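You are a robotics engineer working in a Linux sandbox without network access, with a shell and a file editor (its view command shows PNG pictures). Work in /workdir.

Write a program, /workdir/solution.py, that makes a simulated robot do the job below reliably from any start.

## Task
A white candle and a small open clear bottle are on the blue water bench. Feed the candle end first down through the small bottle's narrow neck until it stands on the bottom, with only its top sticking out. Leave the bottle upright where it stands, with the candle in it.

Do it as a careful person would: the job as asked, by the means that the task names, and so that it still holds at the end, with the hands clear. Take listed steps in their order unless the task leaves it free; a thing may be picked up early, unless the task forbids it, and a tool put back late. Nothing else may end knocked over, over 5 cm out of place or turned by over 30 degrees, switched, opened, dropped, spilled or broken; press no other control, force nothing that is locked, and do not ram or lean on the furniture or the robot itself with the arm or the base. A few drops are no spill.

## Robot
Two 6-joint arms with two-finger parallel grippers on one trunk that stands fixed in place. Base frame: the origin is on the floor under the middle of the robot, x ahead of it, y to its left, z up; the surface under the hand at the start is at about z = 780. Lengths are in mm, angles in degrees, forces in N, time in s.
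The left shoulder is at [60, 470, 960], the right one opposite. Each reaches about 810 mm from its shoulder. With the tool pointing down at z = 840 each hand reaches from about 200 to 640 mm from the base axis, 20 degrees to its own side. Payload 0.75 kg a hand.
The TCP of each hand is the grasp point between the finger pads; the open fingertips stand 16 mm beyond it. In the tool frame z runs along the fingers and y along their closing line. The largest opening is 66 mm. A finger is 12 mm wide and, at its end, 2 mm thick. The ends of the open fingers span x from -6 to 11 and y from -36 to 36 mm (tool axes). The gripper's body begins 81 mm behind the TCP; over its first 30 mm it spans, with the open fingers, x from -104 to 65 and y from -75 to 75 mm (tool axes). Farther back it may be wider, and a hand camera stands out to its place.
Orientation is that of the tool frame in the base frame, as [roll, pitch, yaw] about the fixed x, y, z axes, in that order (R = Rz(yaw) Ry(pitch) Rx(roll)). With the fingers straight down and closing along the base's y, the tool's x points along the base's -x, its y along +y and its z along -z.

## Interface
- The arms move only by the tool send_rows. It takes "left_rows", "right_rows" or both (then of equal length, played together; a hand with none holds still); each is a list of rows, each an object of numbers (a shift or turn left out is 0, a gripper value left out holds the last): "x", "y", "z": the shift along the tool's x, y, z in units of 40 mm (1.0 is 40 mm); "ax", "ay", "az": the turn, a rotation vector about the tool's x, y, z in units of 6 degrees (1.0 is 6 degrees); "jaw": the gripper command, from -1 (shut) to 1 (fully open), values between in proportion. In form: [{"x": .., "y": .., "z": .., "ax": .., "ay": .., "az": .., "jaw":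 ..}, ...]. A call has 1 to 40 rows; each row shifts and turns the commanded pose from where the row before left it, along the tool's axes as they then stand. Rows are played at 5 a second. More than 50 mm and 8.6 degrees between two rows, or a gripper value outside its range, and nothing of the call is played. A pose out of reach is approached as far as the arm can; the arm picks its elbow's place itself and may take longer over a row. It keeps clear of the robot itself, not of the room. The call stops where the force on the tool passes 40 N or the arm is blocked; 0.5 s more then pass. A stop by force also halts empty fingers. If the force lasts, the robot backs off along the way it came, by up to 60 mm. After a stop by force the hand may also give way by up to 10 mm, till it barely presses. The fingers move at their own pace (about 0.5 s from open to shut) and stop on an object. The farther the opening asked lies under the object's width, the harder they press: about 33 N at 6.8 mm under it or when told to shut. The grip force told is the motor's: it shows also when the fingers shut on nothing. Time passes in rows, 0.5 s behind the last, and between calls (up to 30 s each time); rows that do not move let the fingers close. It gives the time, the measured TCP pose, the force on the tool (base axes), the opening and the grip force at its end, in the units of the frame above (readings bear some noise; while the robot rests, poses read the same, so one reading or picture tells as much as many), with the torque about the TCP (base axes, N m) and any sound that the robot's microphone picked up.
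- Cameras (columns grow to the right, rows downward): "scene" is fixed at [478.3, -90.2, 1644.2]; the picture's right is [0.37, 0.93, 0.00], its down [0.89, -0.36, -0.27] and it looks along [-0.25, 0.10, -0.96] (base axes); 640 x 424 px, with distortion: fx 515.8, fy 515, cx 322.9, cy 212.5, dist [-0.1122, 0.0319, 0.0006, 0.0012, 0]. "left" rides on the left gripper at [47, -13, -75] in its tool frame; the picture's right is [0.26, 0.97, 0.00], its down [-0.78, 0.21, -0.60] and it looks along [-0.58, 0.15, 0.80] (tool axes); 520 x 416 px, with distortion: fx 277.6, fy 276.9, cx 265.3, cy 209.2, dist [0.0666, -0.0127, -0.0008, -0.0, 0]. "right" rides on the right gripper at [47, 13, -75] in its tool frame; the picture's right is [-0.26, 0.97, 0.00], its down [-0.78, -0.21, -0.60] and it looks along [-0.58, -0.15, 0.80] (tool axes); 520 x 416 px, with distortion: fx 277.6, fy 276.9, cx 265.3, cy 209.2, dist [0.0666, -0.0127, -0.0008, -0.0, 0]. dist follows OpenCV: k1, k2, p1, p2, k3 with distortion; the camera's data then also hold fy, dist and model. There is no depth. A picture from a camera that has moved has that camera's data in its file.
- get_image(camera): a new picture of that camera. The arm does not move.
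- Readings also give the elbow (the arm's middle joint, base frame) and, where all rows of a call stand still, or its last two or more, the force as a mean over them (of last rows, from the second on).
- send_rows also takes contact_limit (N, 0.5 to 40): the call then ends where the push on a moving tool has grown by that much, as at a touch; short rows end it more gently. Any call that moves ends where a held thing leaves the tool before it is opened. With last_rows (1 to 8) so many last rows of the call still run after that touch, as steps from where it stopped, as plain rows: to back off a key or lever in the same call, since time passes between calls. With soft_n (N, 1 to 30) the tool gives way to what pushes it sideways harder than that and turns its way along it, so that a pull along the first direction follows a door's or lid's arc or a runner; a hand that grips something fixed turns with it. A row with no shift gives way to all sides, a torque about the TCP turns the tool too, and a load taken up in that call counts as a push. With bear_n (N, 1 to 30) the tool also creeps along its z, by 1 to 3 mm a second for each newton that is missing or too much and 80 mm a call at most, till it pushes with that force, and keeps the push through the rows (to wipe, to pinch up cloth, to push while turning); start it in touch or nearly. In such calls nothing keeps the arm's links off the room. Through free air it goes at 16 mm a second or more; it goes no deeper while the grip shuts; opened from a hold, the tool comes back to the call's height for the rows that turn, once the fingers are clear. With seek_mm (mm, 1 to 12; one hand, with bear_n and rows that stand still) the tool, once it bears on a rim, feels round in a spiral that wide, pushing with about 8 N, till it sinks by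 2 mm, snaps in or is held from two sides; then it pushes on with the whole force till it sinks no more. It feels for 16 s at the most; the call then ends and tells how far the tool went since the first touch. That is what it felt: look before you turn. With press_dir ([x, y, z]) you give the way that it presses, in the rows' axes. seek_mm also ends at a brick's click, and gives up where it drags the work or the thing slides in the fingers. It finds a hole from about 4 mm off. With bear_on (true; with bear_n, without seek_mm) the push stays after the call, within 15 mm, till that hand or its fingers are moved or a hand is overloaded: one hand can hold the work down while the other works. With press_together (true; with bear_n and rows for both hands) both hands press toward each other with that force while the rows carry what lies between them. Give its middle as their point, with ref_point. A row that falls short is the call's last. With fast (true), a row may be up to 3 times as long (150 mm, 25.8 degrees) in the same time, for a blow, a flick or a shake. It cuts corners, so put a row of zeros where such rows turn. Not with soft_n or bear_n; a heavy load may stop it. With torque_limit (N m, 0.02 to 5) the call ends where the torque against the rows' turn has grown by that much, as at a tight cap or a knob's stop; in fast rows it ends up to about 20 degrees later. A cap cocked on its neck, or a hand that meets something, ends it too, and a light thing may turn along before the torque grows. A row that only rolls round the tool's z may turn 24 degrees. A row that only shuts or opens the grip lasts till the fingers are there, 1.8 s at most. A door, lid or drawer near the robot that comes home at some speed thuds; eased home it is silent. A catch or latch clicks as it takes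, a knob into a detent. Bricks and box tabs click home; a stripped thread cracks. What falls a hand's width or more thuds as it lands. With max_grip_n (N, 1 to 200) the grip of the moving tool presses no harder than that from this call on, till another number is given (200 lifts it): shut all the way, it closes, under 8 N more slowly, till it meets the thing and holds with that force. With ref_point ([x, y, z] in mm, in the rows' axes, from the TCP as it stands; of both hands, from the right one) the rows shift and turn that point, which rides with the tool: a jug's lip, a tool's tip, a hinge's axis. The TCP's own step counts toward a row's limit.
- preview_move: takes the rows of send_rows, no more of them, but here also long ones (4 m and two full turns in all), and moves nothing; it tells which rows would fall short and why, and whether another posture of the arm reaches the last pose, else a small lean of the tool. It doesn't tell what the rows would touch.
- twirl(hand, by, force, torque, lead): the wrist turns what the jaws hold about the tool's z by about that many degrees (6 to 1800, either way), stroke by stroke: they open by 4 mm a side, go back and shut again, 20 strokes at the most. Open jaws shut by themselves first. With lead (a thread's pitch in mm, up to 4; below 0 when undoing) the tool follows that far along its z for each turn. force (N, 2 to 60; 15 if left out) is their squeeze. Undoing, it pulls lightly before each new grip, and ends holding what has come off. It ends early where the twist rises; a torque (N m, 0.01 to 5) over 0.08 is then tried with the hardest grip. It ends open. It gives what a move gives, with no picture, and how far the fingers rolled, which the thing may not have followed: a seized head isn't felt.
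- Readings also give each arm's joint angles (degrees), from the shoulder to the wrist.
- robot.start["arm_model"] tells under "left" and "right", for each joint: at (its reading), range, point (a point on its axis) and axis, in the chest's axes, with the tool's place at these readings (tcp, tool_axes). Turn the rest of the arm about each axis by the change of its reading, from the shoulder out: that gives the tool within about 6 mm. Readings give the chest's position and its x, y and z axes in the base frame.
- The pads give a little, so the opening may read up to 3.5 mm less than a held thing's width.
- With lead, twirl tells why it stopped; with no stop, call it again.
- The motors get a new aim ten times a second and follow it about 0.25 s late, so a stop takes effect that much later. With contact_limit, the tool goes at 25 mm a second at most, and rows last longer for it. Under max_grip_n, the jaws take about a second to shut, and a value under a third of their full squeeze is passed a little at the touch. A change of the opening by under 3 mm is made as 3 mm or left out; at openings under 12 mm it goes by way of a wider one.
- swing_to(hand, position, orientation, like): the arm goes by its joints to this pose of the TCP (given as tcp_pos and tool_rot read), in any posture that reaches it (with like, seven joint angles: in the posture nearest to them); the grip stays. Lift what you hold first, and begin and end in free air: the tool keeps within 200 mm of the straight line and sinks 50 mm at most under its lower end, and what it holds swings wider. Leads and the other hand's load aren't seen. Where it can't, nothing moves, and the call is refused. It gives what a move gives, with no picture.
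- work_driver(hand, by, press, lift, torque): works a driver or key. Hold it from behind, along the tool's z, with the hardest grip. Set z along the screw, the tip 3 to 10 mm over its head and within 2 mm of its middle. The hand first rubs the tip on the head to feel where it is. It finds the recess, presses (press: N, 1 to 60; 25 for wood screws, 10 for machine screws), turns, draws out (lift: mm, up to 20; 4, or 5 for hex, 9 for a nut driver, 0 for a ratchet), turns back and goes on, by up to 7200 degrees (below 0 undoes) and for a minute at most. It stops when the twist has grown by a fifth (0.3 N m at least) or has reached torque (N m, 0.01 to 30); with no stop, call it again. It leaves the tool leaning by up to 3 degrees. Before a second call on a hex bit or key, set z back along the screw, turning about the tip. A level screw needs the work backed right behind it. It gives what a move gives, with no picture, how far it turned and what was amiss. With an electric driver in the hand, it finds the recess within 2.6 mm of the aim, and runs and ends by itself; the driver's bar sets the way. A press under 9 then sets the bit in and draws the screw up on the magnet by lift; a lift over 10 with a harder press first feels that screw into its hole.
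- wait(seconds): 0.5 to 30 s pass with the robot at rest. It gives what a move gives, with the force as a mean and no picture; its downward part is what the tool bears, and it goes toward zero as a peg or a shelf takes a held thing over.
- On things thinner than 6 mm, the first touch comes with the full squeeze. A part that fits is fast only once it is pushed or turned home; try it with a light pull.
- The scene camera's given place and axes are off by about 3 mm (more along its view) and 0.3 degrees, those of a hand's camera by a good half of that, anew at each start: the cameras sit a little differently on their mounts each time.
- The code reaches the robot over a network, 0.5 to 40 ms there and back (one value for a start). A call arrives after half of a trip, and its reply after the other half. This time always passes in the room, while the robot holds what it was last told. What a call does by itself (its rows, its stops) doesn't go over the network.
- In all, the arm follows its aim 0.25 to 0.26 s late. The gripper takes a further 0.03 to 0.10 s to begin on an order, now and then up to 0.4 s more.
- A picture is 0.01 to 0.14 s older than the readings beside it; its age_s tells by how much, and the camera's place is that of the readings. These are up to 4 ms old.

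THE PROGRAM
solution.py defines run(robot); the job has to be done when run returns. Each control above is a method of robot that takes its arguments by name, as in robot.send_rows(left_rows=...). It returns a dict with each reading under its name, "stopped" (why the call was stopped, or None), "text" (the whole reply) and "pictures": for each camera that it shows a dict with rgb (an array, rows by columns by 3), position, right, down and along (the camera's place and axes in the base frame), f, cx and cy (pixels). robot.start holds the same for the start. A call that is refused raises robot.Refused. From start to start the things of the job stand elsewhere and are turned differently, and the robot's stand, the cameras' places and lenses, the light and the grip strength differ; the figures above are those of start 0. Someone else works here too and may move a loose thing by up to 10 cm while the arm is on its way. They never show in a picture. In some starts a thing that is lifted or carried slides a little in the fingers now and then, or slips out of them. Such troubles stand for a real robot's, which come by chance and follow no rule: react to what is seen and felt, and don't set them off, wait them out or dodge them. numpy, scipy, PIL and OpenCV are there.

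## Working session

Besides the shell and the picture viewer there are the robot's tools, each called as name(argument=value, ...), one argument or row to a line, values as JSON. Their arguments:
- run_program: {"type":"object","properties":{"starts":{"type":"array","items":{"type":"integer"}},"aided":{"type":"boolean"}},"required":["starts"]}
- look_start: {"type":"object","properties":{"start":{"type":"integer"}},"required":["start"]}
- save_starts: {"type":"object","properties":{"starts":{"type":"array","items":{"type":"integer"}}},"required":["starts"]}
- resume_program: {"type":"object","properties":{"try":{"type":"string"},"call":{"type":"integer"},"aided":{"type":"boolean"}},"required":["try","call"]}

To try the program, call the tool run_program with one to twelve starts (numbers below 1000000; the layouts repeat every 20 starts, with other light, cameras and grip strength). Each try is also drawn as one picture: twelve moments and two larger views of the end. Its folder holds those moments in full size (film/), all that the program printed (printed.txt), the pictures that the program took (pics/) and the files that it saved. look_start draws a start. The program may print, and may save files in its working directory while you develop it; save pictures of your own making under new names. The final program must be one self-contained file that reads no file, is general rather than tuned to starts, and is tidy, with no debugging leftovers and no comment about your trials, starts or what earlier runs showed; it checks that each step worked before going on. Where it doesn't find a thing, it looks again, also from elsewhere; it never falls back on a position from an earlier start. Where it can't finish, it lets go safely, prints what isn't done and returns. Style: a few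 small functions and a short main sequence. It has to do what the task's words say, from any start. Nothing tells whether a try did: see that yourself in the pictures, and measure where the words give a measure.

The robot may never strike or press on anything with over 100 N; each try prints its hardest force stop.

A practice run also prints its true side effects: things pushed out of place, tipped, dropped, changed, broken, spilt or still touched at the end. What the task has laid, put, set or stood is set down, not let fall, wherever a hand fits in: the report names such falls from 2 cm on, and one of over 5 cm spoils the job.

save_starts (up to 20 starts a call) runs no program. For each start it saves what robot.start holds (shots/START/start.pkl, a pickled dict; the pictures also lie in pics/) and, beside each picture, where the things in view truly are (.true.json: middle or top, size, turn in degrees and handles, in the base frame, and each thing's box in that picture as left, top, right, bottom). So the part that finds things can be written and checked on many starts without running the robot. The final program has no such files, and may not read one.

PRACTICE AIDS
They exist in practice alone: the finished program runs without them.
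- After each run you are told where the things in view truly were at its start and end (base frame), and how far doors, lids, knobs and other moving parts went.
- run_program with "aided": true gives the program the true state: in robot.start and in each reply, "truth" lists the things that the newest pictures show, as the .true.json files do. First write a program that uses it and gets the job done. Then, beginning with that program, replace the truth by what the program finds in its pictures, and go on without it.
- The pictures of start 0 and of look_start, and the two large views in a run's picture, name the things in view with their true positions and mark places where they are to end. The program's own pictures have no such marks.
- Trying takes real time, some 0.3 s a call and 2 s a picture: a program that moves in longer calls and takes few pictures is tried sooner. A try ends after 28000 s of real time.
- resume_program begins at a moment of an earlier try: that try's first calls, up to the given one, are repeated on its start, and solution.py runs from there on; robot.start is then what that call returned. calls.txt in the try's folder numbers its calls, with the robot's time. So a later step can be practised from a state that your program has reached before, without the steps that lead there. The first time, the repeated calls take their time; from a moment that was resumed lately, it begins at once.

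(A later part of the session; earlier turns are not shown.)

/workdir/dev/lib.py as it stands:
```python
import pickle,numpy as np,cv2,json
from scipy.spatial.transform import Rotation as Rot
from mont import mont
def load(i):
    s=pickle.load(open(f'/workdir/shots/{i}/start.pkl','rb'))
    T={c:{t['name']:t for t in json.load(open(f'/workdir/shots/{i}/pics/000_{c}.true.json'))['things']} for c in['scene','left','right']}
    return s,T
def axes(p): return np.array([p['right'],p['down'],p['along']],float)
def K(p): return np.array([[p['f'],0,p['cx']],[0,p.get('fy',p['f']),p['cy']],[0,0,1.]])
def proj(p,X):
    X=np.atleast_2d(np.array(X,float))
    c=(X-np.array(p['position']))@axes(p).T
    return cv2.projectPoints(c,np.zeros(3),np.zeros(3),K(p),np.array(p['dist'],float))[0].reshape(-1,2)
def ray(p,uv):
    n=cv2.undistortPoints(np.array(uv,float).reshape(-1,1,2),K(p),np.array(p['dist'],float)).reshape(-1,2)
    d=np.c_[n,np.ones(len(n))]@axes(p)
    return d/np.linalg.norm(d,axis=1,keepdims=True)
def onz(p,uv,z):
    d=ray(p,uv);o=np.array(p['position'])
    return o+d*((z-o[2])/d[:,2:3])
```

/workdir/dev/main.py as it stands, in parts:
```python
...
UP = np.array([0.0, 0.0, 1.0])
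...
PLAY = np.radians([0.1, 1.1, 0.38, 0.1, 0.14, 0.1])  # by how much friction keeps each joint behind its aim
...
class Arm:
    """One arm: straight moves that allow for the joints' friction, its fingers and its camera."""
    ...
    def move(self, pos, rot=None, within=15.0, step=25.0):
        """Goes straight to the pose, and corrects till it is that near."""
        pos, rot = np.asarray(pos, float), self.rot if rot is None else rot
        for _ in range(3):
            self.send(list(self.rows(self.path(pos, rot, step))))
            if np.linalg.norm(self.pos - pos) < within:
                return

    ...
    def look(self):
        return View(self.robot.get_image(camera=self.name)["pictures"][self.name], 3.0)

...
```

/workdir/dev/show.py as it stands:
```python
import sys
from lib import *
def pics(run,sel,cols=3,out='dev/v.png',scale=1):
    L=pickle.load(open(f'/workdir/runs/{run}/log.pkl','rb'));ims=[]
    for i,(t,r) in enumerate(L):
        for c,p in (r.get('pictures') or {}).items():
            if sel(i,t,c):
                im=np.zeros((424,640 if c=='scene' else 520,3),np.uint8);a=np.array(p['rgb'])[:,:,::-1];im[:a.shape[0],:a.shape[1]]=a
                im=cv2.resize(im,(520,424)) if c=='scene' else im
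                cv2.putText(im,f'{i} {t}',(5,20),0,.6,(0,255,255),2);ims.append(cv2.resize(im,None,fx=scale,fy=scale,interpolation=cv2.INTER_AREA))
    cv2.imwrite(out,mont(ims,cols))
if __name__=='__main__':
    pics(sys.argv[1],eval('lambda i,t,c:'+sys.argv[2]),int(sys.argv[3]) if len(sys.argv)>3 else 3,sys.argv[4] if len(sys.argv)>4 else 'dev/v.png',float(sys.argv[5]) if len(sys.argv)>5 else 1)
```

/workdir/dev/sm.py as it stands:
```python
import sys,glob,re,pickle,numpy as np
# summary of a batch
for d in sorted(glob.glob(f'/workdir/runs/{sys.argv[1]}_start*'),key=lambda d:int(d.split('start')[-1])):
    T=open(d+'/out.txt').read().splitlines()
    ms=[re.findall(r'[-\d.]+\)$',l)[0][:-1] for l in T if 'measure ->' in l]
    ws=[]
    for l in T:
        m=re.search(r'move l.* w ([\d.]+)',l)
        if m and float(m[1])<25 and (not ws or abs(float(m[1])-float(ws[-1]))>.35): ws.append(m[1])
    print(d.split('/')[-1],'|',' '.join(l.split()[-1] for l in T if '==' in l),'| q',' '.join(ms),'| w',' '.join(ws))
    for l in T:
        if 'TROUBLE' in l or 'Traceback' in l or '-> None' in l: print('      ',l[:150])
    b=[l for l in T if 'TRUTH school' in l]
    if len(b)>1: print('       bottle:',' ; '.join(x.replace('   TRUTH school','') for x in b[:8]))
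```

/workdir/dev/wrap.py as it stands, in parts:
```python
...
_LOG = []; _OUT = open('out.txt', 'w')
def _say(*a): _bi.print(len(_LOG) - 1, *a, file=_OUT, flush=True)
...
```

run_program(
  starts=[0,1,3,6,8,9,13,14,18,19],
  aided=true,
)

```text
start 0: the program ran to its end; ended at 83 s after 57 calls; force stops 0; side effects: none; picture: runs/009_start0/film.png
truly, at the start (base frame, mm): candle middle [420.0, 70.0, 789.0], turned 0.0 degrees; school bottle top [391.0, -156.0, 784.0], turned 115.0 degrees; school water bottle middle [391.0, -156.0, 860.0], turned 115.0 degrees; urn tap lever middle [535.0, -340.0, 953.0], turned to 0.0 degrees (shut 0.0, open 60.0); bottle cap middle [400.0, -270.0, 788.0], turned -90.0 degrees; urn heat dial middle [582.0, -280.0, 831.0], turned to 180.0 degrees (shut 180.0, open 0.0); urn middle [665.0, -340.0, 975.0], turned -90.0 degrees; hand-wash bucket tap middle [595.0, 320.0, 1009.0], turned to 0.0 degrees (shut 0.0, open 90.0); catch basin middle [520.0, 320.0, 815.0], turned 134.0 degrees; bottled water with its pump middle [707.0, -10.0, 960.0], turned -90.0 degrees
truly, at the end (base frame, mm): candle middle [394.0, -156.0, 884.0], turned 8.0 degrees; urn tap lever middle [535.0, -340.0, 953.0], turned to 0.0 degrees (shut 0.0, open 60.0); school water bottle middle [391.0, -156.0, 860.0], turned 115.0 degrees; bottle cap middle [400.0, -270.0, 788.0], turned -90.0 degrees; hand-wash bucket tap middle [595.0, 320.0, 1009.0], turned to 0.0 degrees (shut 0.0, open 90.0); blue drinking cup middle [421.0, 520.0, 833.0], turned -12.0 degrees; catch basin middle [520.0, 320.0, 815.0], turned 134.0 degrees; urn heat dial middle [582.0, -280.0, 831.0], turned to 180.0 degrees (shut 180.0, open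 0.0)
truly, parts that move: urn tap lever turns from 0 (shut) to 60 (open) degrees: 0 at the start, 0 to 0 on the way, 0 at the end; urn heat dial turns from 180 (shut) to 0 (open) degrees: 180 at the start, 180 to 180 on the way, 180 at the end; hand-wash bucket tap turns from 0 (shut) to 90 (open) degrees: 0 at the start, 0 to 0 on the way, 0 at the end
The candle stands in the bottle.

start 1: the program ran to its end; ended at 85 s after 58 calls; force stops 0; side effects: none; picture: runs/009_start1/film.png
truly, at the start (base frame, mm): candle middle [420.0, 120.0, 789.0], turned 0.0 degrees; school bottle top [399.0, -67.0, 784.0], turned -41.0 degrees; school water bottle middle [399.0, -67.0, 860.0], turned -41.0 degrees; catch basin middle [520.0, 370.0, 815.0], turned 134.0 degrees; bottle cap middle [400.0, -220.0, 788.0], turned -90.0 degrees; urn tap lever middle [535.0, -290.0, 953.0], turned to 0.0 degrees (shut 0.0, open 60.0); bottled water with its pump middle [707.0, 40.0, 960.0], turned -90.0 degrees; urn heat dial middle [582.0, -230.0, 831.0], turned to 180.0 degrees (shut 180.0, open 0.0); bucket riser middle [750.0, 370.0, 870.0], turned -90.0 degrees
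truly, at the end (base frame, mm): candle middle [399.0, -67.0, 884.0], turned 10.0 degrees; school bottle top [399.0, -67.0, 784.0], turned -41.0 degrees; urn tap lever middle [535.0, -290.0, 953.0], turned to 0.0 degrees (shut 0.0, open 60.0); bottle cap middle [400.0, -220.0, 788.0], turned -90.0 degrees; school water bottle middle [399.0, -67.0, 860.0], turned -41.0 degrees; catch basin middle [520.0, 370.0, 815.0], turned 134.0 degrees; urn heat dial middle [582.0, -230.0, 831.0], turned to 180.0 degrees (shut 180.0, open 0.0)
truly, parts that move: urn tap lever turns from 0 (shut) to 60 (open) degrees: 0 at the start, 0 to 0 on the way, 0 at the end; urn heat dial turns from 180 (shut) to 0 (open) degrees: 180 at the start, 180 to 180 on the way, 180 at the end; hand-wash bucket tap turns from 0 (shut) to 90 (open) degrees: 0 at the start, 0 to 0 on the way, 0 at the end
The candle stands in the bottle.

start 3: the program ran to its end; ended at 80 s after 54 calls; force stops 0; side effects: none; picture: runs/009_start3/film.png
truly, at the start (base frame, mm): candle middle [420.0, 120.0, 789.0], turned 0.0 degrees; school bottle top [402.0, -97.0, 784.0], turned -100.0 degrees; school water bottle middle [402.0, -97.0, 860.0], turned -100.0 degrees; urn tap lever middle [535.0, -290.0, 953.0], turned to 0.0 degrees (shut 0.0, open 60.0); hand-wash bucket tap middle [595.0, 370.0, 1009.0], turned to 0.0 degrees (shut 0.0, open 90.0); bottle cap middle [400.0, -220.0, 788.0], turned -90.0 degrees; catch basin middle [520.0, 370.0, 815.0], turned 134.0 degrees; urn heat dial middle [582.0, -230.0, 831.0], turned to 180.0 degrees (shut 180.0, open 0.0); bottled water with its pump middle [707.0, 40.0, 960.0], turned -90.0 degrees; hand-wash bucket middle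 [727.0, 370.0, 1080.0], turned -90.0 degrees; blue drinking cup middle [421.0, 570.0, 833.0], turned -12.0 degrees; bucket riser middle [750.0, 370.0, 870.0], turned -90.0 degrees; urn middle [665.0, -290.0, 975.0], turned -90.0 degrees
truly, at the end (base frame, mm): candle middle [408.0, -96.0, 884.0], turned 7.0 degrees; school bottle top [402.0, -97.0, 784.0], turned -100.0 degrees; urn tap lever middle [535.0, -290.0, 953.0], turned to 0.0 degrees (shut 0.0, open 60.0); bottle cap middle [400.0, -220.0, 788.0], turned -90.0 degrees; hand-wash bucket tap middle [595.0, 370.0, 1009.0], turned to 0.0 degrees (shut 0.0, open 90.0); school water bottle middle [402.0, -97.0, 860.0], turned -100.0 degrees; catch basin middle [520.0, 370.0, 815.0], turned 134.0 degrees; blue drinking cup middle [421.0, 570.0, 833.0], turned -12.0 degrees; urn heat dial middle [582.0, -230.0, 831.0], turned to 180.0 degrees (shut 180.0, open 0.0)
truly, parts that move: urn tap lever turns from 0 (shut) to 60 (open) degrees: 0 at the start, 0 to 0 on the way, 0 at the end; hand-wash bucket tap turns from 0 (shut) to 90 (open) degrees: 0 at the start, 0 to 0 on the way, 0 at the end; urn heat dial turns from 180 (shut) to 0 (open) degrees: 180 at the start, 180 to 180 on the way, 180 at the end; water treatment plunger slides from 0 (shut) to 16 (open) mm: -0 at the start, -0 to -0 on the way, -0 at the end
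The candle stands in the bottle.

start 6: the program ran to its end; ended at 136 s after 88 calls; force stops 0; side effects: none; picture: runs/009_start6/film.png
truly, at the start (base frame, mm): candle middle [370.0, 120.0, 789.0], turned 0.0 degrees; school bottle top [383.0, -97.0, 784.0], turned 70.0 degrees; school water bottle middle [383.0, -97.0, 860.0], turned 70.0 degrees; urn tap lever middle [485.0, -290.0, 953.0], turned to 0.0 degrees (shut 0.0, open 60.0); bottle cap middle [350.0, -220.0, 788.0], turned -90.0 degrees; urn heat dial middle [532.0, -230.0, 831.0], turned to 180.0 degrees (shut 180.0, open 0.0); hand-wash bucket tap middle [545.0, 370.0, 1009.0], turned to 0.0 degrees (shut 0.0, open 90.0); catch basin middle [470.0, 370.0, 815.0], turned 134.0 degrees; bottled water with its pump middle [657.0, 40.0, 960.0], turned -90.0 degrees; urn lid middle [641.0, -290.0, 1187.0], turned -90.0 degrees; urn middle [615.0, -290.0, 975.0], turned -90.0 degrees; hand-wash bucket middle [677.0, 370.0, 1080.0], turned -90.0 degrees
truly, at the end (base frame, mm): candle middle [386.0, -95.0, 884.0], turned 8.0 degrees; school bottle top [383.0, -97.0, 784.0], turned 70.0 degrees; urn tap lever middle [485.0, -290.0, 953.0], turned to 0.0 degrees (shut 0.0, open 60.0); hand-wash bucket tap middle [545.0, 370.0, 1009.0], turned to 0.0 degrees (shut 0.0, open 90.0); bottle cap middle [350.0, -220.0, 788.0], turned -90.0 degrees; catch basin middle [470.0, 370.0, 815.0], turned 134.0 degrees; school water bottle middle [383.0, -97.0, 860.0], turned 70.0 degrees; blue drinking cup middle [371.0, 570.0, 833.0], turned -12.0 degrees; urn heat dial middle [532.0, -230.0, 831.0], turned to 180.0 degrees (shut 180.0, open 0.0); urn lid middle [641.0,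 -290.0, 1187.0], turned -90.0 degrees; hand-wash bucket middle [677.0, 370.0, 1080.0], turned -90.0 degrees; urn middle [615.0, -290.0, 975.0], turned -90.0 degrees
truly, parts that move: urn tap lever turns from 0 (shut) to 60 (open) degrees: 0 at the start, 0 to 0 on the way, 0 at the end; urn heat dial turns from 180 (shut) to 0 (open) degrees: 180 at the start, 180 to 180 on the way, 180 at the end; hand-wash bucket tap turns from 0 (shut) to 90 (open) degrees: 0 at the start, 0 to 0 on the way, 0 at the end
The candle stands in the bottle.

start 8: the program ran to its end; ended at 118 s after 79 calls; force stops 0; side effects: none; picture: runs/009_start8/film.png
truly, at the start (base frame, mm): candle middle [320.0, 120.0, 789.0], turned 0.0 degrees; school bottle top [330.0, -103.0, 784.0], turned 20.0 degrees; school water bottle middle [330.0, -103.0, 860.0], turned 20.0 degrees; hand-wash bucket tap middle [495.0, 370.0, 1009.0], turned to 0.0 degrees (shut 0.0, open 90.0); bottle cap middle [300.0, -220.0, 788.0], turned -90.0 degrees; catch basin middle [420.0, 370.0, 815.0], turned 134.0 degrees; urn heat dial middle [482.0, -230.0, 831.0], turned to 180.0 degrees (shut 180.0, open 0.0); bottled water with its pump middle [607.0, 40.0, 960.0], turned -90.0 degrees; urn lid middle [591.0, -290.0, 1187.0], turned -90.0 degrees; hand-wash bucket middle [627.0, 370.0, 1080.0], turned -90.0 degrees; bucket riser middle [650.0, 370.0, 870.0], turned -90.0 degrees; urn middle [565.0, -290.0, 975.0], turned -90.0 degrees; blue drinking cup middle [321.0, 570.0, 833.0], turned -12.0 degrees
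truly, at the end (base frame, mm): candle middle [332.0, -99.0, 884.0], turned 21.0 degrees; school bottle top [330.0, -103.0, 784.0], turned 20.0 degrees; urn tap lever middle [435.0, -290.0, 953.0], turned to 0.0 degrees (shut 0.0, open 60.0); hand-wash bucket tap middle [495.0, 370.0, 1009.0], turned to 0.0 degrees (shut 0.0, open 90.0); bottle cap middle [300.0, -220.0, 788.0], turned -90.0 degrees; catch basin middle [420.0, 370.0, 815.0], turned 134.0 degrees; school water bottle middle [330.0, -103.0, 860.0], turned 20.0 degrees; urn lid middle [591.0, -290.0, 1187.0], turned -90.0 degrees; urn heat dial middle [482.0, -230.0, 831.0], turned to 180.0 degrees (shut 180.0, open 0.0); blue drinking cup middle [321.0, 570.0, 833.0], turned -12.0 degrees; urn middle [565.0, -290.0, 975.0], turned -90.0 degrees; hand-wash bucket middle [627.0, 370.0, 1080.0], turned -90.0 degrees; bucket riser middle [650.0, 370.0, 870.0], turned -90.0 degrees
truly, parts that move: hand-wash bucket tap turns from 0 (shut) to 90 (open) degrees: 0 at the start, 0 to 0 on the way, 0 at the end; urn heat dial turns from 180 (shut) to 0 (open) degrees: 180 at the start, 180 to 180 on the way, 180 at the end; urn tap lever turns from 0 (shut) to 60 (open) degrees: 0 at the start, 0 to 0 on the way, 0 at the end
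The candle stands in the bottle.

start 9: the program ran to its end; ended at 109 s after 73 calls; force stops 0; side effects: none; picture: runs/009_start9/film.png
truly, at the start (base frame, mm): candle middle [370.0, 120.0, 789.0], turned 0.0 degrees; school bottle top [369.0, -93.0, 784.0], turned -132.0 degrees; school water bottle middle [369.0, -93.0, 860.0], turned -132.0 degrees; urn tap lever middle [485.0, -290.0, 953.0], turned to 0.0 degrees (shut 0.0, open 60.0); bottle cap middle [350.0, -220.0, 788.0], turned -90.0 degrees; urn heat dial middle [532.0, -230.0, 831.0], turned to 180.0 degrees (shut 180.0, open 0.0); catch basin middle [470.0, 370.0, 815.0], turned 134.0 degrees; bottled water with its pump middle [657.0, 40.0, 960.0], turned -90.0 degrees
truly, at the end (base frame, mm): candle middle [372.0, -92.0, 884.0], turned 9.0 degrees; urn tap lever middle [485.0, -290.0, 953.0], turned to 0.0 degrees (shut 0.0, open 60.0); bottle cap middle [350.0, -220.0, 788.0], turned -90.0 degrees; catch basin middle [470.0, 370.0, 815.0], turned 134.0 degrees; school water bottle middle [369.0, -93.0, 860.0], turned -132.0 degrees; urn heat dial middle [532.0, -230.0, 831.0], turned to 180.0 degrees (shut 180.0, open 0.0); urn middle [615.0, -290.0, 975.0], turned -90.0 degrees; hand-wash bucket middle [677.0, 370.0, 1080.0], turned -90.0 degrees
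truly, parts that move: urn tap lever turns from 0 (shut) to 60 (open) degrees: 0 at the start, 0 to 0 on the way, 0 at the end; urn heat dial turns from 180 (shut) to 0 (open) degrees: 180 at the start, 180 to 180 on the way, 180 at the end; hand-wash bucket tap turns from 0 (shut) to 90 (open) degrees: 0 at the start, 0 to 0 on the way, 0 at the end
The candle stands in the bottle.

start 13: the program ran to its end; ended at 82 s after 54 calls; force stops 0; side effects: none; picture: runs/009_start13/film.png
truly, at the start (base frame, mm): candle middle [370.0, 120.0, 789.0], turned 0.0 degrees; school bottle top [341.0, -105.0, 784.0], turned -122.0 degrees; urn tap lever middle [485.0, -290.0, 953.0], turned to 0.0 degrees (shut 0.0, open 60.0); school water bottle middle [341.0, -105.0, 860.0], turned -122.0 degrees; bottle cap middle [350.0, -220.0, 788.0], turned -90.0 degrees; urn heat dial middle [532.0, -230.0, 831.0], turned to 180.0 degrees (shut 180.0, open 0.0); urn middle [615.0, -290.0, 975.0], turned -90.0 degrees; urn lid middle [641.0, -290.0, 1187.0], turned -90.0 degrees; bottled water with its pump middle [657.0, 40.0, 960.0], turned -90.0 degrees; catch basin middle [470.0, 370.0, 815.0], turned 134.0 degrees
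truly, at the end (base frame, mm): candle middle [345.0, -104.0, 884.0], turned 5.0 degrees; urn tap lever middle [485.0, -290.0, 953.0], turned to 0.0 degrees (shut 0.0, open 60.0); bottle cap middle [350.0, -220.0, 788.0], turned -90.0 degrees; school water bottle middle [341.0, -105.0, 860.0], turned -122.0 degrees; catch basin middle [470.0, 370.0, 815.0], turned 134.0 degrees; urn heat dial middle [532.0, -230.0, 831.0], turned to 180.0 degrees (shut 180.0, open 0.0); urn lid middle [641.0, -290.0, 1187.0], turned -90.0 degrees; urn middle [615.0, -290.0, 975.0], turned -90.0 degrees; hand-wash bucket middle [677.0, 370.0, 1080.0], turned -90.0 degrees
truly, parts that move: urn tap lever turns from 0 (shut) to 60 (open) degrees: 0 at the start, 0 to 0 on the way, 0 at the end; urn heat dial turns from 180 (shut) to 0 (open) degrees: 180 at the start, 180 to 180 on the way, 180 at the end; hand-wash bucket tap turns from 0 (shut) to 90 (open) degrees: 0 at the start, 0 to 0 on the way, 0 at the end
The candle stands in the bottle.

start 14: the program ran to its end; ended at 86 s after 57 calls; force stops 0; side effects: none; picture: runs/009_start14/film.png
truly, at the start (base frame, mm): candle middle [370.0, 70.0, 789.0], turned 0.0 degrees; school bottle top [357.0, -173.0, 784.0], turned 147.0 degrees; school water bottle middle [357.0, -173.0, 860.0], turned 147.0 degrees; urn tap lever middle [485.0, -340.0, 953.0], turned to 0.0 degrees (shut 0.0, open 60.0); bottle cap middle [350.0, -270.0, 788.0], turned -90.0 degrees; urn heat dial middle [532.0, -280.0, 831.0], turned to 180.0 degrees (shut 180.0, open 0.0); urn middle [615.0, -340.0, 975.0], turned -90.0 degrees; urn lid middle [641.0, -340.0, 1187.0], turned -90.0 degrees; hand-wash bucket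 tap middle [545.0, 320.0, 1009.0], turned to 0.0 degrees (shut 0.0, open 90.0); bottled water with its pump middle [657.0, -10.0, 960.0], turned -90.0 degrees; catch basin middle [470.0, 320.0, 815.0], turned 134.0 degrees
truly, at the end (base frame, mm): candle middle [361.0, -173.0, 884.0], turned 7.0 degrees; urn tap lever middle [485.0, -340.0, 953.0], turned to 0.0 degrees (shut 0.0, open 60.0); school water bottle middle [357.0, -173.0, 860.0], turned 147.0 degrees; bottle cap middle [350.0, -270.0, 788.0], turned -90.0 degrees; blue drinking cup middle [371.0, 520.0, 833.0], turned -12.0 degrees; catch basin middle [470.0, 320.0, 815.0], turned 134.0 degrees; urn heat dial middle [532.0, -280.0, 831.0], turned to 180.0 degrees (shut 180.0, open 0.0); urn lid middle [641.0, -340.0, 1187.0], turned -90.0 degrees; urn middle [615.0, -340.0, 975.0], turned -90.0 degrees; hand-wash bucket middle [677.0, 320.0, 1080.0], turned -90.0 degrees
truly, parts that move: urn tap lever turns from 0 (shut) to 60 (open) degrees: 0 at the start, 0 to 0 on the way, 0 at the end; urn heat dial turns from 180 (shut) to 0 (open) degrees: 180 at the start, 180 to 180 on the way, 180 at the end; hand-wash bucket tap turns from 0 (shut) to 90 (open) degrees: 0 at the start, 0 to 0 on the way, 0 at the end
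The candle stands in the bottle.

start 18: the program ran to its end; ended at 233 s after 149 calls; force stops 6, the hardest at 68 N; side effects: none; picture: runs/009_start18/film.png
truly, at the start (base frame, mm): candle middle [320.0, 170.0, 789.0], turned 0.0 degrees; school bottle top [301.0, 16.0, 784.0], turned -170.0 degrees; school water bottle middle [301.0, 16.0, 860.0], turned -170.0 degrees; urn tap lever middle [435.0, -240.0, 953.0], turned to 0.0 degrees (shut 0.0, open 60.0); catch basin middle [420.0, 420.0, 815.0], turned 134.0 degrees; bottle cap middle [300.0, -170.0, 788.0], turned -90.0 degrees; urn heat dial middle [482.0, -180.0, 831.0], turned to 180.0 degrees (shut 180.0, open 0.0); bottled water with its pump middle [607.0, 90.0, 960.0], turned -90.0 degrees; hand-wash bucket middle [627.0, 420.0, 1080.0], turned -90.0 degrees; bucket riser middle [650.0, 420.0, 870.0], turned -90.0 degrees; urn middle [565.0, -240.0, 975.0], turned -90.0 degrees
truly, at the end (base frame, mm): candle middle [262.0, 170.0, 789.0], turned -8.0 degrees; school bottle top [301.0, 16.0, 784.0], turned -170.0 degrees; urn tap lever middle [435.0, -240.0, 953.0], turned to 0.0 degrees (shut 0.0, open 60.0); catch basin middle [420.0, 420.0, 815.0], turned 134.0 degrees; bottle cap middle [300.0, -170.0, 788.0], turned -90.0 degrees; urn heat dial middle [482.0, -180.0, 831.0], turned to 180.0 degrees (shut 180.0, open 0.0); school water bottle middle [301.0, 16.0, 860.0], turned -170.0 degrees; hand-wash bucket middle [627.0, 420.0, 1080.0], turned -90.0 degrees; urn middle [565.0, -240.0, 975.0], turned -90.0 degrees; bucket riser middle [650.0, 420.0, 870.0], turned -90.0 degrees
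truly, parts that move: urn tap lever turns from 0 (shut) to 60 (open) degrees: 0 at the start, 0 to 0 on the way, 0 at the end; urn heat dial turns from 180 (shut) to 0 (open) degrees: 180 at the start, 180 to 180 on the way, 180 at the end; hand-wash bucket tap turns from 0 (shut) to 90 (open) degrees: 0 at the start, 0 to 0 on the way, 0 at the end
Not done: stopped in row 1 (left hand): the force on the tool passed its limit at 62 N (the readings are from after the stop); the commanded pose is now the measured one.

start 19: the program ran to its end; ended at 82 s after 55 calls; force stops 0; side effects: none; picture: runs/009_start19/film.png
truly, at the start (base frame, mm): candle middle [420.0, 120.0, 789.0], turned 0.0 degrees; school bottle top [426.0, -150.0, 784.0], turned 177.0 degrees; school water bottle middle [426.0, -150.0, 860.0], turned 177.0 degrees; urn tap lever middle [535.0, -290.0, 953.0], turned to 0.0 degrees (shut 0.0, open 60.0); bottle cap middle [400.0, -220.0, 788.0], turned -90.0 degrees; urn heat dial middle [582.0, -230.0, 831.0], turned to 180.0 degrees (shut 180.0, open 0.0); hand-wash bucket tap middle [595.0, 370.0, 1009.0], turned to 0.0 degrees (shut 0.0, open 90.0); catch basin middle [520.0, 370.0, 815.0], turned 134.0 degrees; bottled water with its pump middle [707.0, 40.0, 960.0], turned -90.0 degrees; urn middle [665.0, -290.0, 975.0], turned -90.0 degrees
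truly, at the end (base frame, mm): candle middle [425.0, -151.0, 884.0], turned 17.0 degrees; urn tap lever middle [535.0, -290.0, 953.0], turned to 0.0 degrees (shut 0.0, open 60.0); school water bottle middle [426.0, -150.0, 860.0], turned 177.0 degrees; bottle cap middle [400.0, -220.0, 788.0], turned -90.0 degrees; hand-wash bucket tap middle [595.0, 370.0, 1009.0], turned to 0.0 degrees (shut 0.0, open 90.0); catch basin middle [520.0, 370.0, 815.0], turned 134.0 degrees; blue drinking cup middle [421.0, 570.0, 833.0], turned -12.0 degrees; urn heat dial middle [582.0, -230.0, 831.0], turned to 180.0 degrees (shut 180.0, open 0.0)
truly, parts that move: urn tap lever turns from 0 (shut) to 60 (open) degrees: 0 at the start, 0 to 0 on the way, 0 at the end; urn heat dial turns from 180 (shut) to 0 (open) degrees: 180 at the start, 180 to 180 on the way, 180 at the end; hand-wash bucket tap turns from 0 (shut) to 90 (open) degrees: 0 at the start, 0 to 0 on the way, 0 at the end
The candle stands in the bottle.
```

```bash
cd /workdir/dev; python3 sm.py 009
```

```text
009_start0 | survey pick stand_up feed let_go | q 0.94 0.97 0.97 0.95 0.79 0.81 0.77 0.67 1.00 | w 19.2
009_start1 | survey pick stand_up feed let_go | q 0.97 0.96 0.95 0.84 0.82 0.74 0.59 0.84 | w 19.4
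009_start3 | survey pick stand_up feed let_go | q 0.98 1.00 0.95 0.89 0.82 0.76 0.72 0.89 | w 19.4
009_start6 | survey pick stand_up put_back survey pick put_back survey pick stand_up feed let_go | q 0.99 1.00 0.93 0.81 0.72 0.63 0.62 1.00 | w 19.5
       16 TROUBLE stopped in row 6 (left hand): the held thing left the tool; the commanded pose is now the measured one
       32 TROUBLE the candle is not where it was
009_start8 | survey pick stand_up put_back survey pick stand_up feed let_go | q 0.80 1.00 1.00 0.92 0.85 0.84 0.63 0.65 0.78 | w 19.4 18.8
       17 TROUBLE stopped in row 7 (left hand): the held thing left the tool; the commanded pose is now the measured one
009_start9 | survey pick stand_up put_back survey pick stand_up feed let_go | q 0.99 1.00 0.94 0.83 0.77 0.56 0.62 0.86 | w 19.5
       16 TROUBLE stopped in row 6 (left hand): the held thing left the tool; the commanded pose is now the measured one
009_start13 | survey pick stand_up feed let_go | q 0.89 0.99 0.93 0.81 0.71 0.77 0.78 1.00 | w 19.6
009_start14 | survey pick stand_up feed let_go | q 0.97 0.97 0.96 0.86 0.71 0.76 0.62 1.00 | w 19.4
009_start18 | survey make_room pick put_back survey make_room pick put_back survey make_room pick put_back survey make_room pick put_back survey make_room pick put_back survey make_room pick put_back survey make_room pick put_back survey make_room pick put_back | q  | w 
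       15 TROUBLE the fingers came down beside their place on the candle
       33 TROUBLE stopped in row 1 (left hand): the force on the tool passed its limit at 56 N (the readings are from after the stop); the commanded pose is 
       53 TROUBLE stopped in row 1 (left hand): the force on the tool passed its limit at 59 N (the readings are from after the stop); the commanded pose is 
       73 TROUBLE stopped in row 1 (left hand): the force on the tool passed its limit at 65 N (the readings are from after the stop); the commanded pose is 
       90 TROUBLE the fingers came down beside their place on the candle
       107 TROUBLE stopped in row 1 (left hand): the force on the tool passed its limit at 61 N (the readings are from after the stop); the commanded pose is
       128 TROUBLE stopped in row 1 (left hand): the force on the tool passed its limit at 68 N (the readings are from after the stop); the commanded pose is
       145 TROUBLE stopped in row 1 (left hand): the force on the tool passed its limit at 62 N (the readings are from after the stop); the commanded pose is
009_start19 | survey pick stand_up feed let_go | q 0.84 0.99 0.80 0.89 0.86 0.77 0.57 0.97 | w 19.1
```

```bash
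cd /workdir; cut -c1-190 runs/009_start18/out.txt | sed -n 1,62p; python3 dev/show.py 009_start18 "i<36 and i>0 and c!='right'" 4 dev/v.png 0.8
```

```text
0 == survey
1    TRUTH school [301.0, 16.0, 860.0] -170.0 0
1 move l [ 344.2  237.9 1030. ] calls 1 err [-1.5  0.7 -1.3] [-0.1  0.   0. ] w 65.9 F [-0.9, 2.0, -10.0] t 1.4
2 move l [ 260.  330. 1080.] calls 1 err [ 0.6 -0.9  2.5] [-0.3 -0.5  0.1] w 65.9 F [9.5, -8.4, 6.6] t 3.5
3 move r [ 260. -330. 1080.] calls 1 err [-2.  -2.3  1.6] [ 0.7 -0.3 -0.2] w 65.9 F [8.4, 7.7, 5.1] t 6.8
4    TRUTH candle [320.0, 170.0, 789.0] 0.0 90
4    find_bottle -> [308.6  12.7 780. ]
4    find_candle -> ([326.6 265.4 789. ] [   0. -100.    0.])
4 == make_room
4 == pick
6 move l [326.7 165.4 980. ] calls 1 err [ 0.5 -0.4 -7.1] [ 0.8  1.  -0.3] w 46.1 F [-9.1, 10.4, -2.4] t 13.1
7 move r [ 213.6 -151.8 1060. ] calls 1 err [ 1.3  2.1 -9.1] [-0.9  0.4 -0.1] w 65.9 F [-4.2, -11.8, -3.9] t 15.7
9    close_look -> ([311.4 264.1 788.1] [   3. -100.   -0.] M)
10 move l [314.5 164.1 865. ] calls 1 err [2.6 2.2 0.1] [-0.  -0.3  0.4] w 46.1 F [3.5, -2.8, 6.2] t 17.8
11    close_look -> ([314.5 270.5 786.8] [   5. -100.   -0.] M)
12 move l [319.1 170.7 820. ] calls 1 err [ 0.4  1.6 -0.4] [ 0.2 -0.2 -0.1] w 46.1 F [2.6, -4.0, 6.4] t 19.2
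13    close_look -> ([315.8 275.4 786.5] [   5. -100.    0.] M)
14 move l [321.1 175.6 790. ] calls 1 err [-0.1 -4.6  8.5] [-0.5 -0.1 -0.2] w 47.4 F [0.3, 1.5, 26.4] t 21.6
15    close_look -> ([316.1 278.5 786.4] [   6. -100.    0.] M)
15 TROUBLE the fingers came down beside their place on the candle
15 == put_back
16 == survey
17 move l [ 329.4  171.7 1030. ] calls 1 err [ -4.6  -6.1 -10.9] [ 0.7  1.  -0.3] w 65.9 F [-0.6, 1.1, -10.0] t 25.6
18 move l [ 260.  330. 1080.] calls 1 err [-0.6  1.1  6.8] [-0.5 -0.5 -0. ] w 65.9 F [8.5, -8.2, 6.4] t 30.9
19 move r [ 260. -330. 1080.] calls 1 err [-0.9 -2.1  5.6] [ 1.1 -0.6  0.2] w 65.9 F [9.3, 7.9, 5.5] t 33.5
20    find_bottle -> [308.7  12.9 780. ]
20    find_candle -> ([326.5 265.3 789. ] [   0. -100.    0.])
20 == make_room
20 == pick
22 move l [326.7 165.3 980. ] calls 1 err [ 0.5  0.3 -6.8] [1.1 0.9 0. ] w 46.1 F [-8.8, 11.3, -2.0] t 39.8
23 move r [ 213.7 -151.7 1060. ] calls 1 err [ 1.3  1.3 -6.2] [-1.2  0.1 -0.3] w 65.9 F [-4.8, -12.1, -4.3] t 42.3
25    close_look -> ([311.3 265.9 787.8] [   3. -100.   -0.] M)
26 move l [314.5 165.9 865. ] calls 1 err [ 2.7 -0.8 -1.4] [-0.3 -0.5 -0.2] w 46.1 F [3.7, -2.3, 6.4] t 44.4
27    close_look -> ([314.5 271.7 786.9] [   5. -100.    0.] M)
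29 move l [319.2 171.8 820. ] calls 2 err [ 0.7  0.3 -1.2] [0.  0.  0.2] w 46.1 F [-0.2, -0.2, 4.4] t 47.0
30    close_look -> ([315.7 276.  786.2] [   5. -100.   -0.] M)
31 move l [321.  176.1 790. ] calls 1 err [ 0.4 -1.9  8.2] [-0.3 -0.  -0.1] w 47.4 F [1.3, -1.2, 24.8] t 49.2
32    close_look -> ([316.4 278.4 786.8] [   6. -100.    0.] M)
33 TROUBLE stopped in row 1 (left hand): the force on the tool passed its limit at 56 N (the readings are from after the stop); the commanded pose is now the measured one
33 == put_back
34 == survey
35 move l [ 311.5  172.8 1030. ] calls 1 err [-0.2  0.6 -2.6] [ 0.2  0.4 -0.3] w 65.9 F [-1.0, 1.2, -9.7] t 53.9
36 move l [ 260.  330. 1080.] calls 1 err [-1.4  0.1  4.1] [-0.6 -0.5  0.2] w 65.9 F [9.0, -8.1, 5.8] t 59.3
37 move r [ 260. -330. 1080.] calls 1 err [-1.1 -3.6  3.2] [ 1.6 -0.4  0.2] w 65.9 F [9.8, 7.3, 5.0] t 61.8
38    TRUTH candle [310.0, 169.0, 789.0] 0.0 90
38    find_bottle -> [308.7  12.9 780. ]
38    find_candle -> ([317.1 265.1 789. ] [  -0. -100.    0.])
38 == make_room
38 == pick
40 move l [316.7 165.1 980. ] calls 1 err [ 0.5  0.6 -8.4] [ 1.1  0.9 -0.1] w 46.1 F [-9.4, 11.5, -2.5] t 68.1
41 move r [ 213.7 -151.7 1060. ] calls 1 err [ 2.8  1.8 -6.7] [-0.9  0.4 -0.4] w 65.9 F [-3.9, -11.4, -5.0] t 70.7
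43    close_look -> ([302.1 263.  788.4] [   2. -100.    0.] M)
44 move l [304.6 163.  865. ] calls 1 err [ 1.6 -0.9  2.4] [-0.3 -0.  -0. ] w 46.1 F [2.8, -3.0, 7.4] t 72.8
45    close_look -> ([304.6 269.4 786.6] [   4. -100.    0.] M)
46 move l [308.7 169.4 820. ] calls 1 err [-0.4  0.6 -1. ] [ 0.1 -0.2  0.1] w 46.1 F [2.3, -3.8, 6.0] t 74.2
47    close_look -> ([306.1 274.8 786.2] [   5. -100.    0.] M)
49 move l [310.8 174.9 820. ] calls 2 err [-0.1  0.8 -2.8] [0.4 0.2 0.1] w 46.1 F [0.1, 0.6, 3.5] t 76.5
50    close_look -> ([306.4 276.3 786.2] [   5. -100.   -0.] M)
51 move l [311.2 176.4 790. ] calls 1 err [ 0.5 -0.5  8.3] [-0.3 -0.  -0.3] w 47.4 F [-0.8, 4.4, 32.0] t 78.8
52    close_look -> ([307.2 277.5 786.3] [   5. -100.   -0.] M)
53 TROUBLE stopped in row 1 (left hand): the force on the tool passed its limit at 59 N (the readings are from after the stop); the commanded pose is now the measured one
53 == put_back
```

View /workdir/dev/v.png

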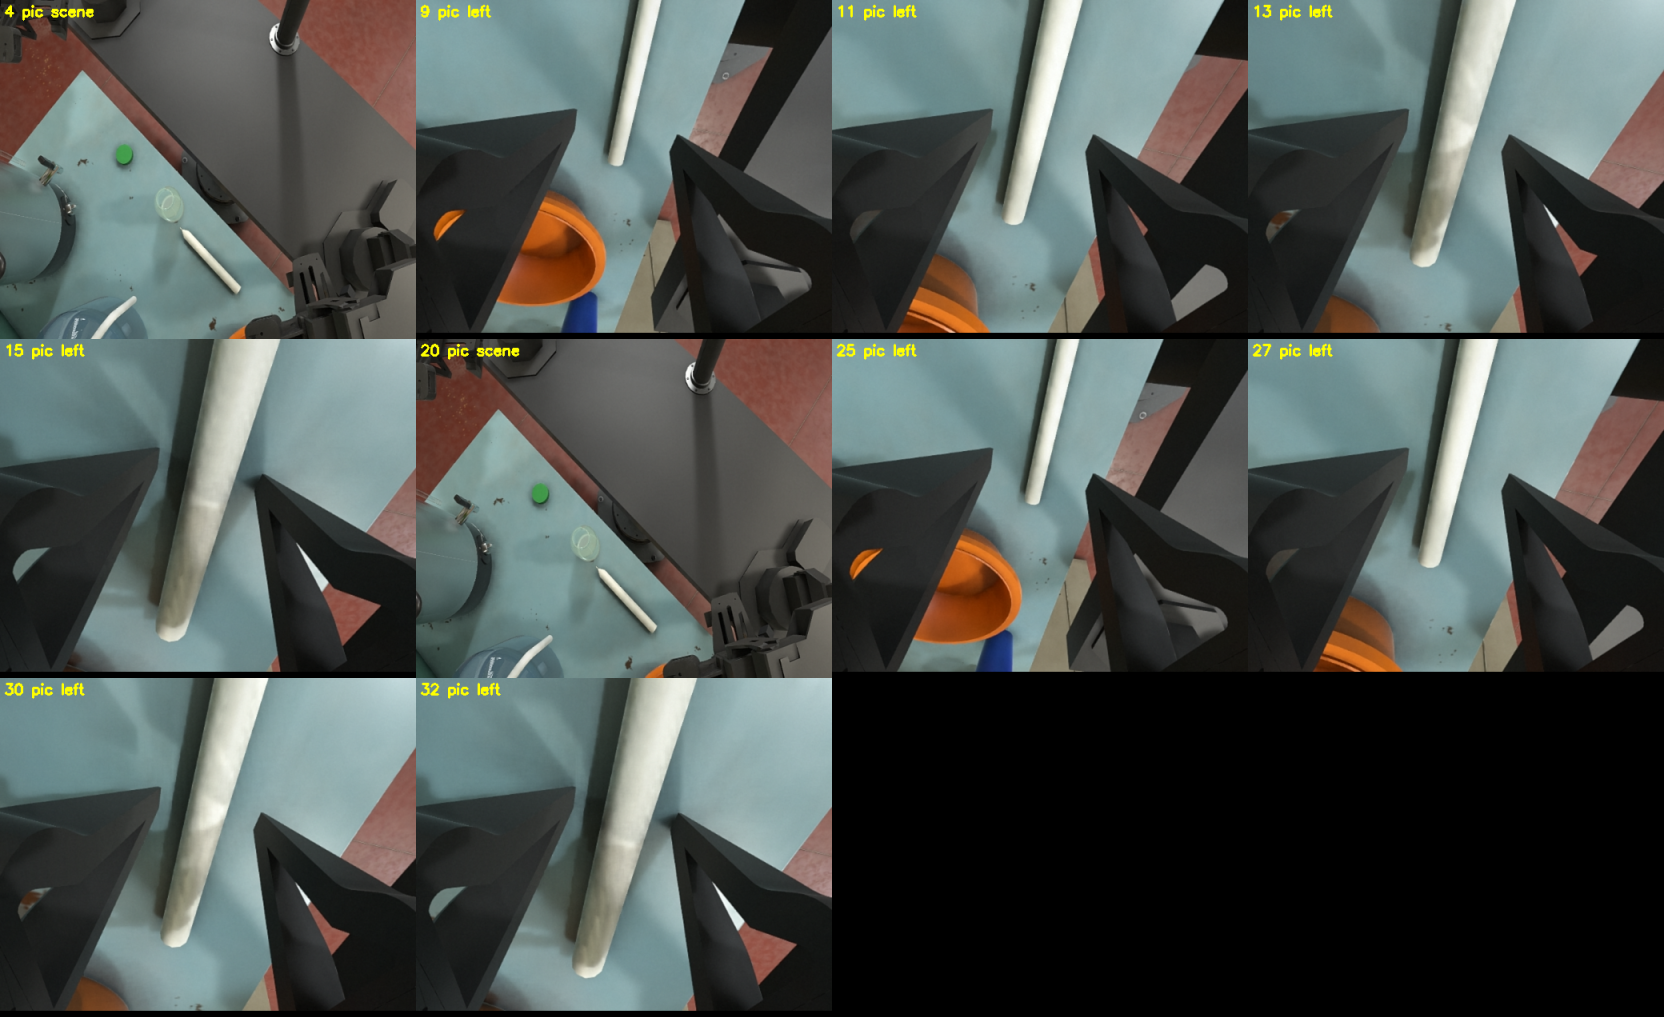

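```bash
cd /workdir; cut -c1-170 runs/009_start6/out.txt | sed -n 14,62p; grep -h -A0 "TRUTH candle" runs/009_start8/out.txt | head -3;  grep -h -A0 "TRUTH candle" runs/009_start9/out.txt | head -3; python3 dev/show.py 009_start6 "i<40 and i>12 and c!='right'" 4 dev/v.png 0.8
```

```text
11 move l [370.1  45.3 820. ] calls 1 err [ 0.2  2.  -1.1] [0.5 0.2 0.3] w 46.1 F [-3.3, 4.5, 5.2] t 17.2
12    close_look -> ([375.6 222.2 784.3] [  -3. -100.   -0.] M)
13 move l [370.2  46.3 790. ] calls 1 err [ 1.9 -2.1  7.2] [-0.4 -0.7 -0.2] w 46.2 F [0.4, 3.3, 14.5] t 19.3
14    close_look -> ([376.4 223.  779.8] [  -4. -100.   -0.] M)
15 == stand_up
16 TROUBLE stopped in row 6 (left hand): the held thing left the tool; the commanded pose is now the measured one
16 == put_back
17 == survey
18 move l [ 367.8   43.1 1030. ] calls 1 err [-0.6  1.1 -4.2] [ 0.4  0.4 -0.1] w 65.9 F [-18.0, 22.8, -11.5] t 26.3
19 move l [ 260.  330. 1080.] calls 1 err [-1.4  1.   1.7] [-1.1 -0.7  0. ] w 65.9 F [8.9, -7.4, 4.9] t 31.4
20 move r [ 260. -330. 1080.] calls 1 err [-1.7 -1.1  4.6] [ 1.1 -1.1  0. ] w 65.9 F [10.5, 8.4, 6.0] t 33.4
21    TRUTH candle [369.0, 118.0, 789.0] -1.0 90
21    find_bottle -> [385.5 -90.2 780. ]
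21    find_candle -> ([371.7 226.3 789. ] [  -2. -100.   -0.])
21 == pick
23 move l [368.6  50.3 980. ] calls 1 err [ 0.5 -0.8 -7.7] [1.  0.7 0.2] w 46.1 F [-15.3, 20.9, -6.6] t 39.6
24 move r [ 290.5 -254.8 1060. ] calls 1 err [ 0.6 -1.  -4.9] [-0.9  0.9 -0.3] w 65.9 F [-8.5, -9.4, -6.1] t 41.5
26    close_look -> ([375.2 222.7 791.6] [  -5. -100.   -0.] M)
27 move l [367.3  46.9 865. ] calls 1 err [ 0.5 -0.6  0.9] [-0.1 -0.3 -0.3] w 46.1 F [2.7, -3.5, 6.1] t 43.6
28    close_look -> ([375.6 219.2 786.2] [  -5. -100.    0.] M)
29 move l [367.4  43.4 820. ] calls 1 err [ 0.7  0.4 -1.2] [-0.1  0.4  0.3] w 46.1 F [-11.0, 15.1, 3.4] t 45.0
30    close_look -> ([375.8 220.2 783.7] [  -5. -100.    0.] M)
31 move l [367.1  44.4 790. ] calls 1 err [ 1.1 -1.7  6.9] [-0.2 -0.4 -0.1] w 46.6 F [6.1, -4.4, 17.6] t 47.2
32 TROUBLE the candle is not where it was
32 == put_back
33 == survey
34 move l [ 368.6   42.9 1030. ] calls 1 err [-1.4  0.8 -8.4] [ 0.2  0.1 -0. ] w 65.9 F [-16.5, 22.7, -10.5] t 52.8
35 move l [ 260.  330. 1080.] calls 1 err [-3.   0.4  5. ] [-1.2 -0.5  0.4] w 65.9 F [10.5, -9.1, 6.2] t 57.9
36 move r [ 260. -330. 1080.] calls 1 err [-1.6 -0.1  3.8] [ 0.7 -0.8  0.6] w 65.9 F [7.7, 7.4, 3.3] t 59.9
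37    find_bottle -> [385.5 -90.2 780. ]
37    find_candle -> ([371.7 226.2 789. ] [  -2. -100.    0.])
37 == pick
39 move l [368.6  50.2 980. ] calls 1 err [ 1.9  1.2 -9.8] [1.3 0.4 0.2] w 46.1 F [-13.8, 20.5, -6.9] t 66.2
40 move r [ 290.5 -254.7 1060. ] calls 1 err [ 0.7 -0.5 -5.2] [-0.7  0.6 -0.6] w 65.9 F [-7.4, -7.4, -4.9] t 68.1
42    close_look -> ([374.8 220.6 789.7] [  -4. -100.   -0.] M)
43 move l [366.9  44.8 865. ] calls 1 err [ 0.  -1.9  2. ] [-0.1 -0.2 -0.1] w 46.1 F [2.9, -3.5, 6.3] t 70.2
44    close_look -> ([375.4 218.4 783.8] [  -5. -100.   -0.] M)
45 move l [367.2  42.6 820. ] calls 1 err [ 0.6 -0.  -0.3] [0.  0.3 0.1] w 46.1 F [0.6, 0.1, 5.4] t 71.6
46    close_look -> ([375.8 220.6 785.4] [  -5. -100.   -0.] M)
47 move l [367.5  44.8 790. ] calls 1 err [ 0.6 -1.9  6.7] [-0.6 -0.3 -0.4] w 46.8 F [7.9, -8.2, 15.9] t 74.0
48    close_look -> ([376.3 221.3 784.4] [  -5. -100.    0.] M)
49 == stand_up
50 move l [ 362.7   41.5 1000. ] calls 1 err [  1.3   2.4 -10.2] [ 0.6 -0.2  0.8] w 19.5 F [-1.6, 3.8, -9.5] t 77.7
51 move l [ 362.7   41.5 1161. ] calls 1 err [-0.1  1.7  3.8] [-0.3 -0.2  0.1] w 19.5 F [1.8, -1.7, 6.4] t 81.8
51 == feed
52 move l [ 384.4  -82.4 1159.8] calls 1 err [ 0.  -0.1 -3.4] [0.4 0.4 0.1] w 19.5 F [-12.3, 17.5, -3.6] t 84.0
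53    TRUTH candle [384.0, -96.0, 1077.0] 9.0 4
54 move r [ 198.4 -123.2 1060. ] calls 1 err [-1.1  0.8 -0.1] [-0.4 -0.2  0.4] w 65.9 F [-2.9, -14.6, -8.7] t 86.8
55    TRUTH candle [384.0, -97.0, 1078.0] 9.0 4
4    TRUTH candle [320.0, 120.0, 789.0] 0.0 90
--
22    TRUTH candle [320.0, 111.0, 789.0] 0.0 90
3    TRUTH candle [370.0, 120.0, 789.0] 0.0 90
--
21    TRUTH candle [368.0, 116.0, 789.0] 0.0 90
```

View /workdir/dev/v.png

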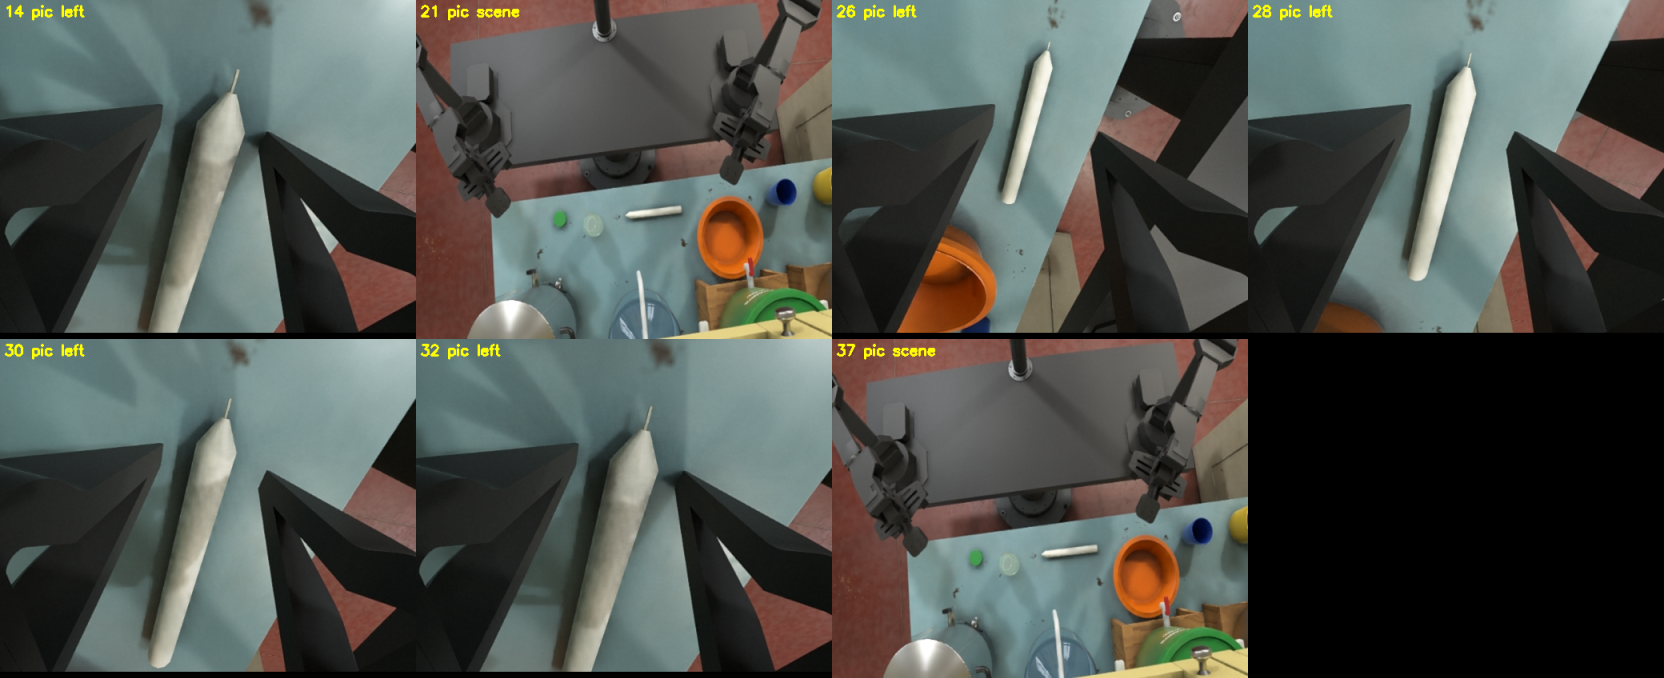

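```bash
cd /workdir; sed -n 12,18p runs/009_start6/calls.txt | cut -c1-200; cd dev; cat > x1.py <<'E'

def run(robot):
    L = Arm(robot, 'left'); L.lead = np.array([0, 1, 1, 0, -1, 0]) * PLAY * 0
    L.look(); p = L.pos; R = L.rot
    for dz in (8, 16, 24, 32, 40, 50, 60, 70, 80, 100, 120):
        try: L.move(p + dz * UP, R, step=5)
        except Trouble: L.look(); break
        _say([(t['centre'], t['yaw'], t['tilt']) for t in _LOG[-1][1]['truth'] if t['name'] == 'candle'])
        L.look()
E
cat main.py x1.py wrap.py > ../solution.py
```

```text
12 17.2 s get_image
13 19.3 s send_rows
14 19.4 s get_image
15 20.5 s send_rows
16 22.6 s send_rows
17 24.2 s send_rows
18 26.3 s send_rows
```

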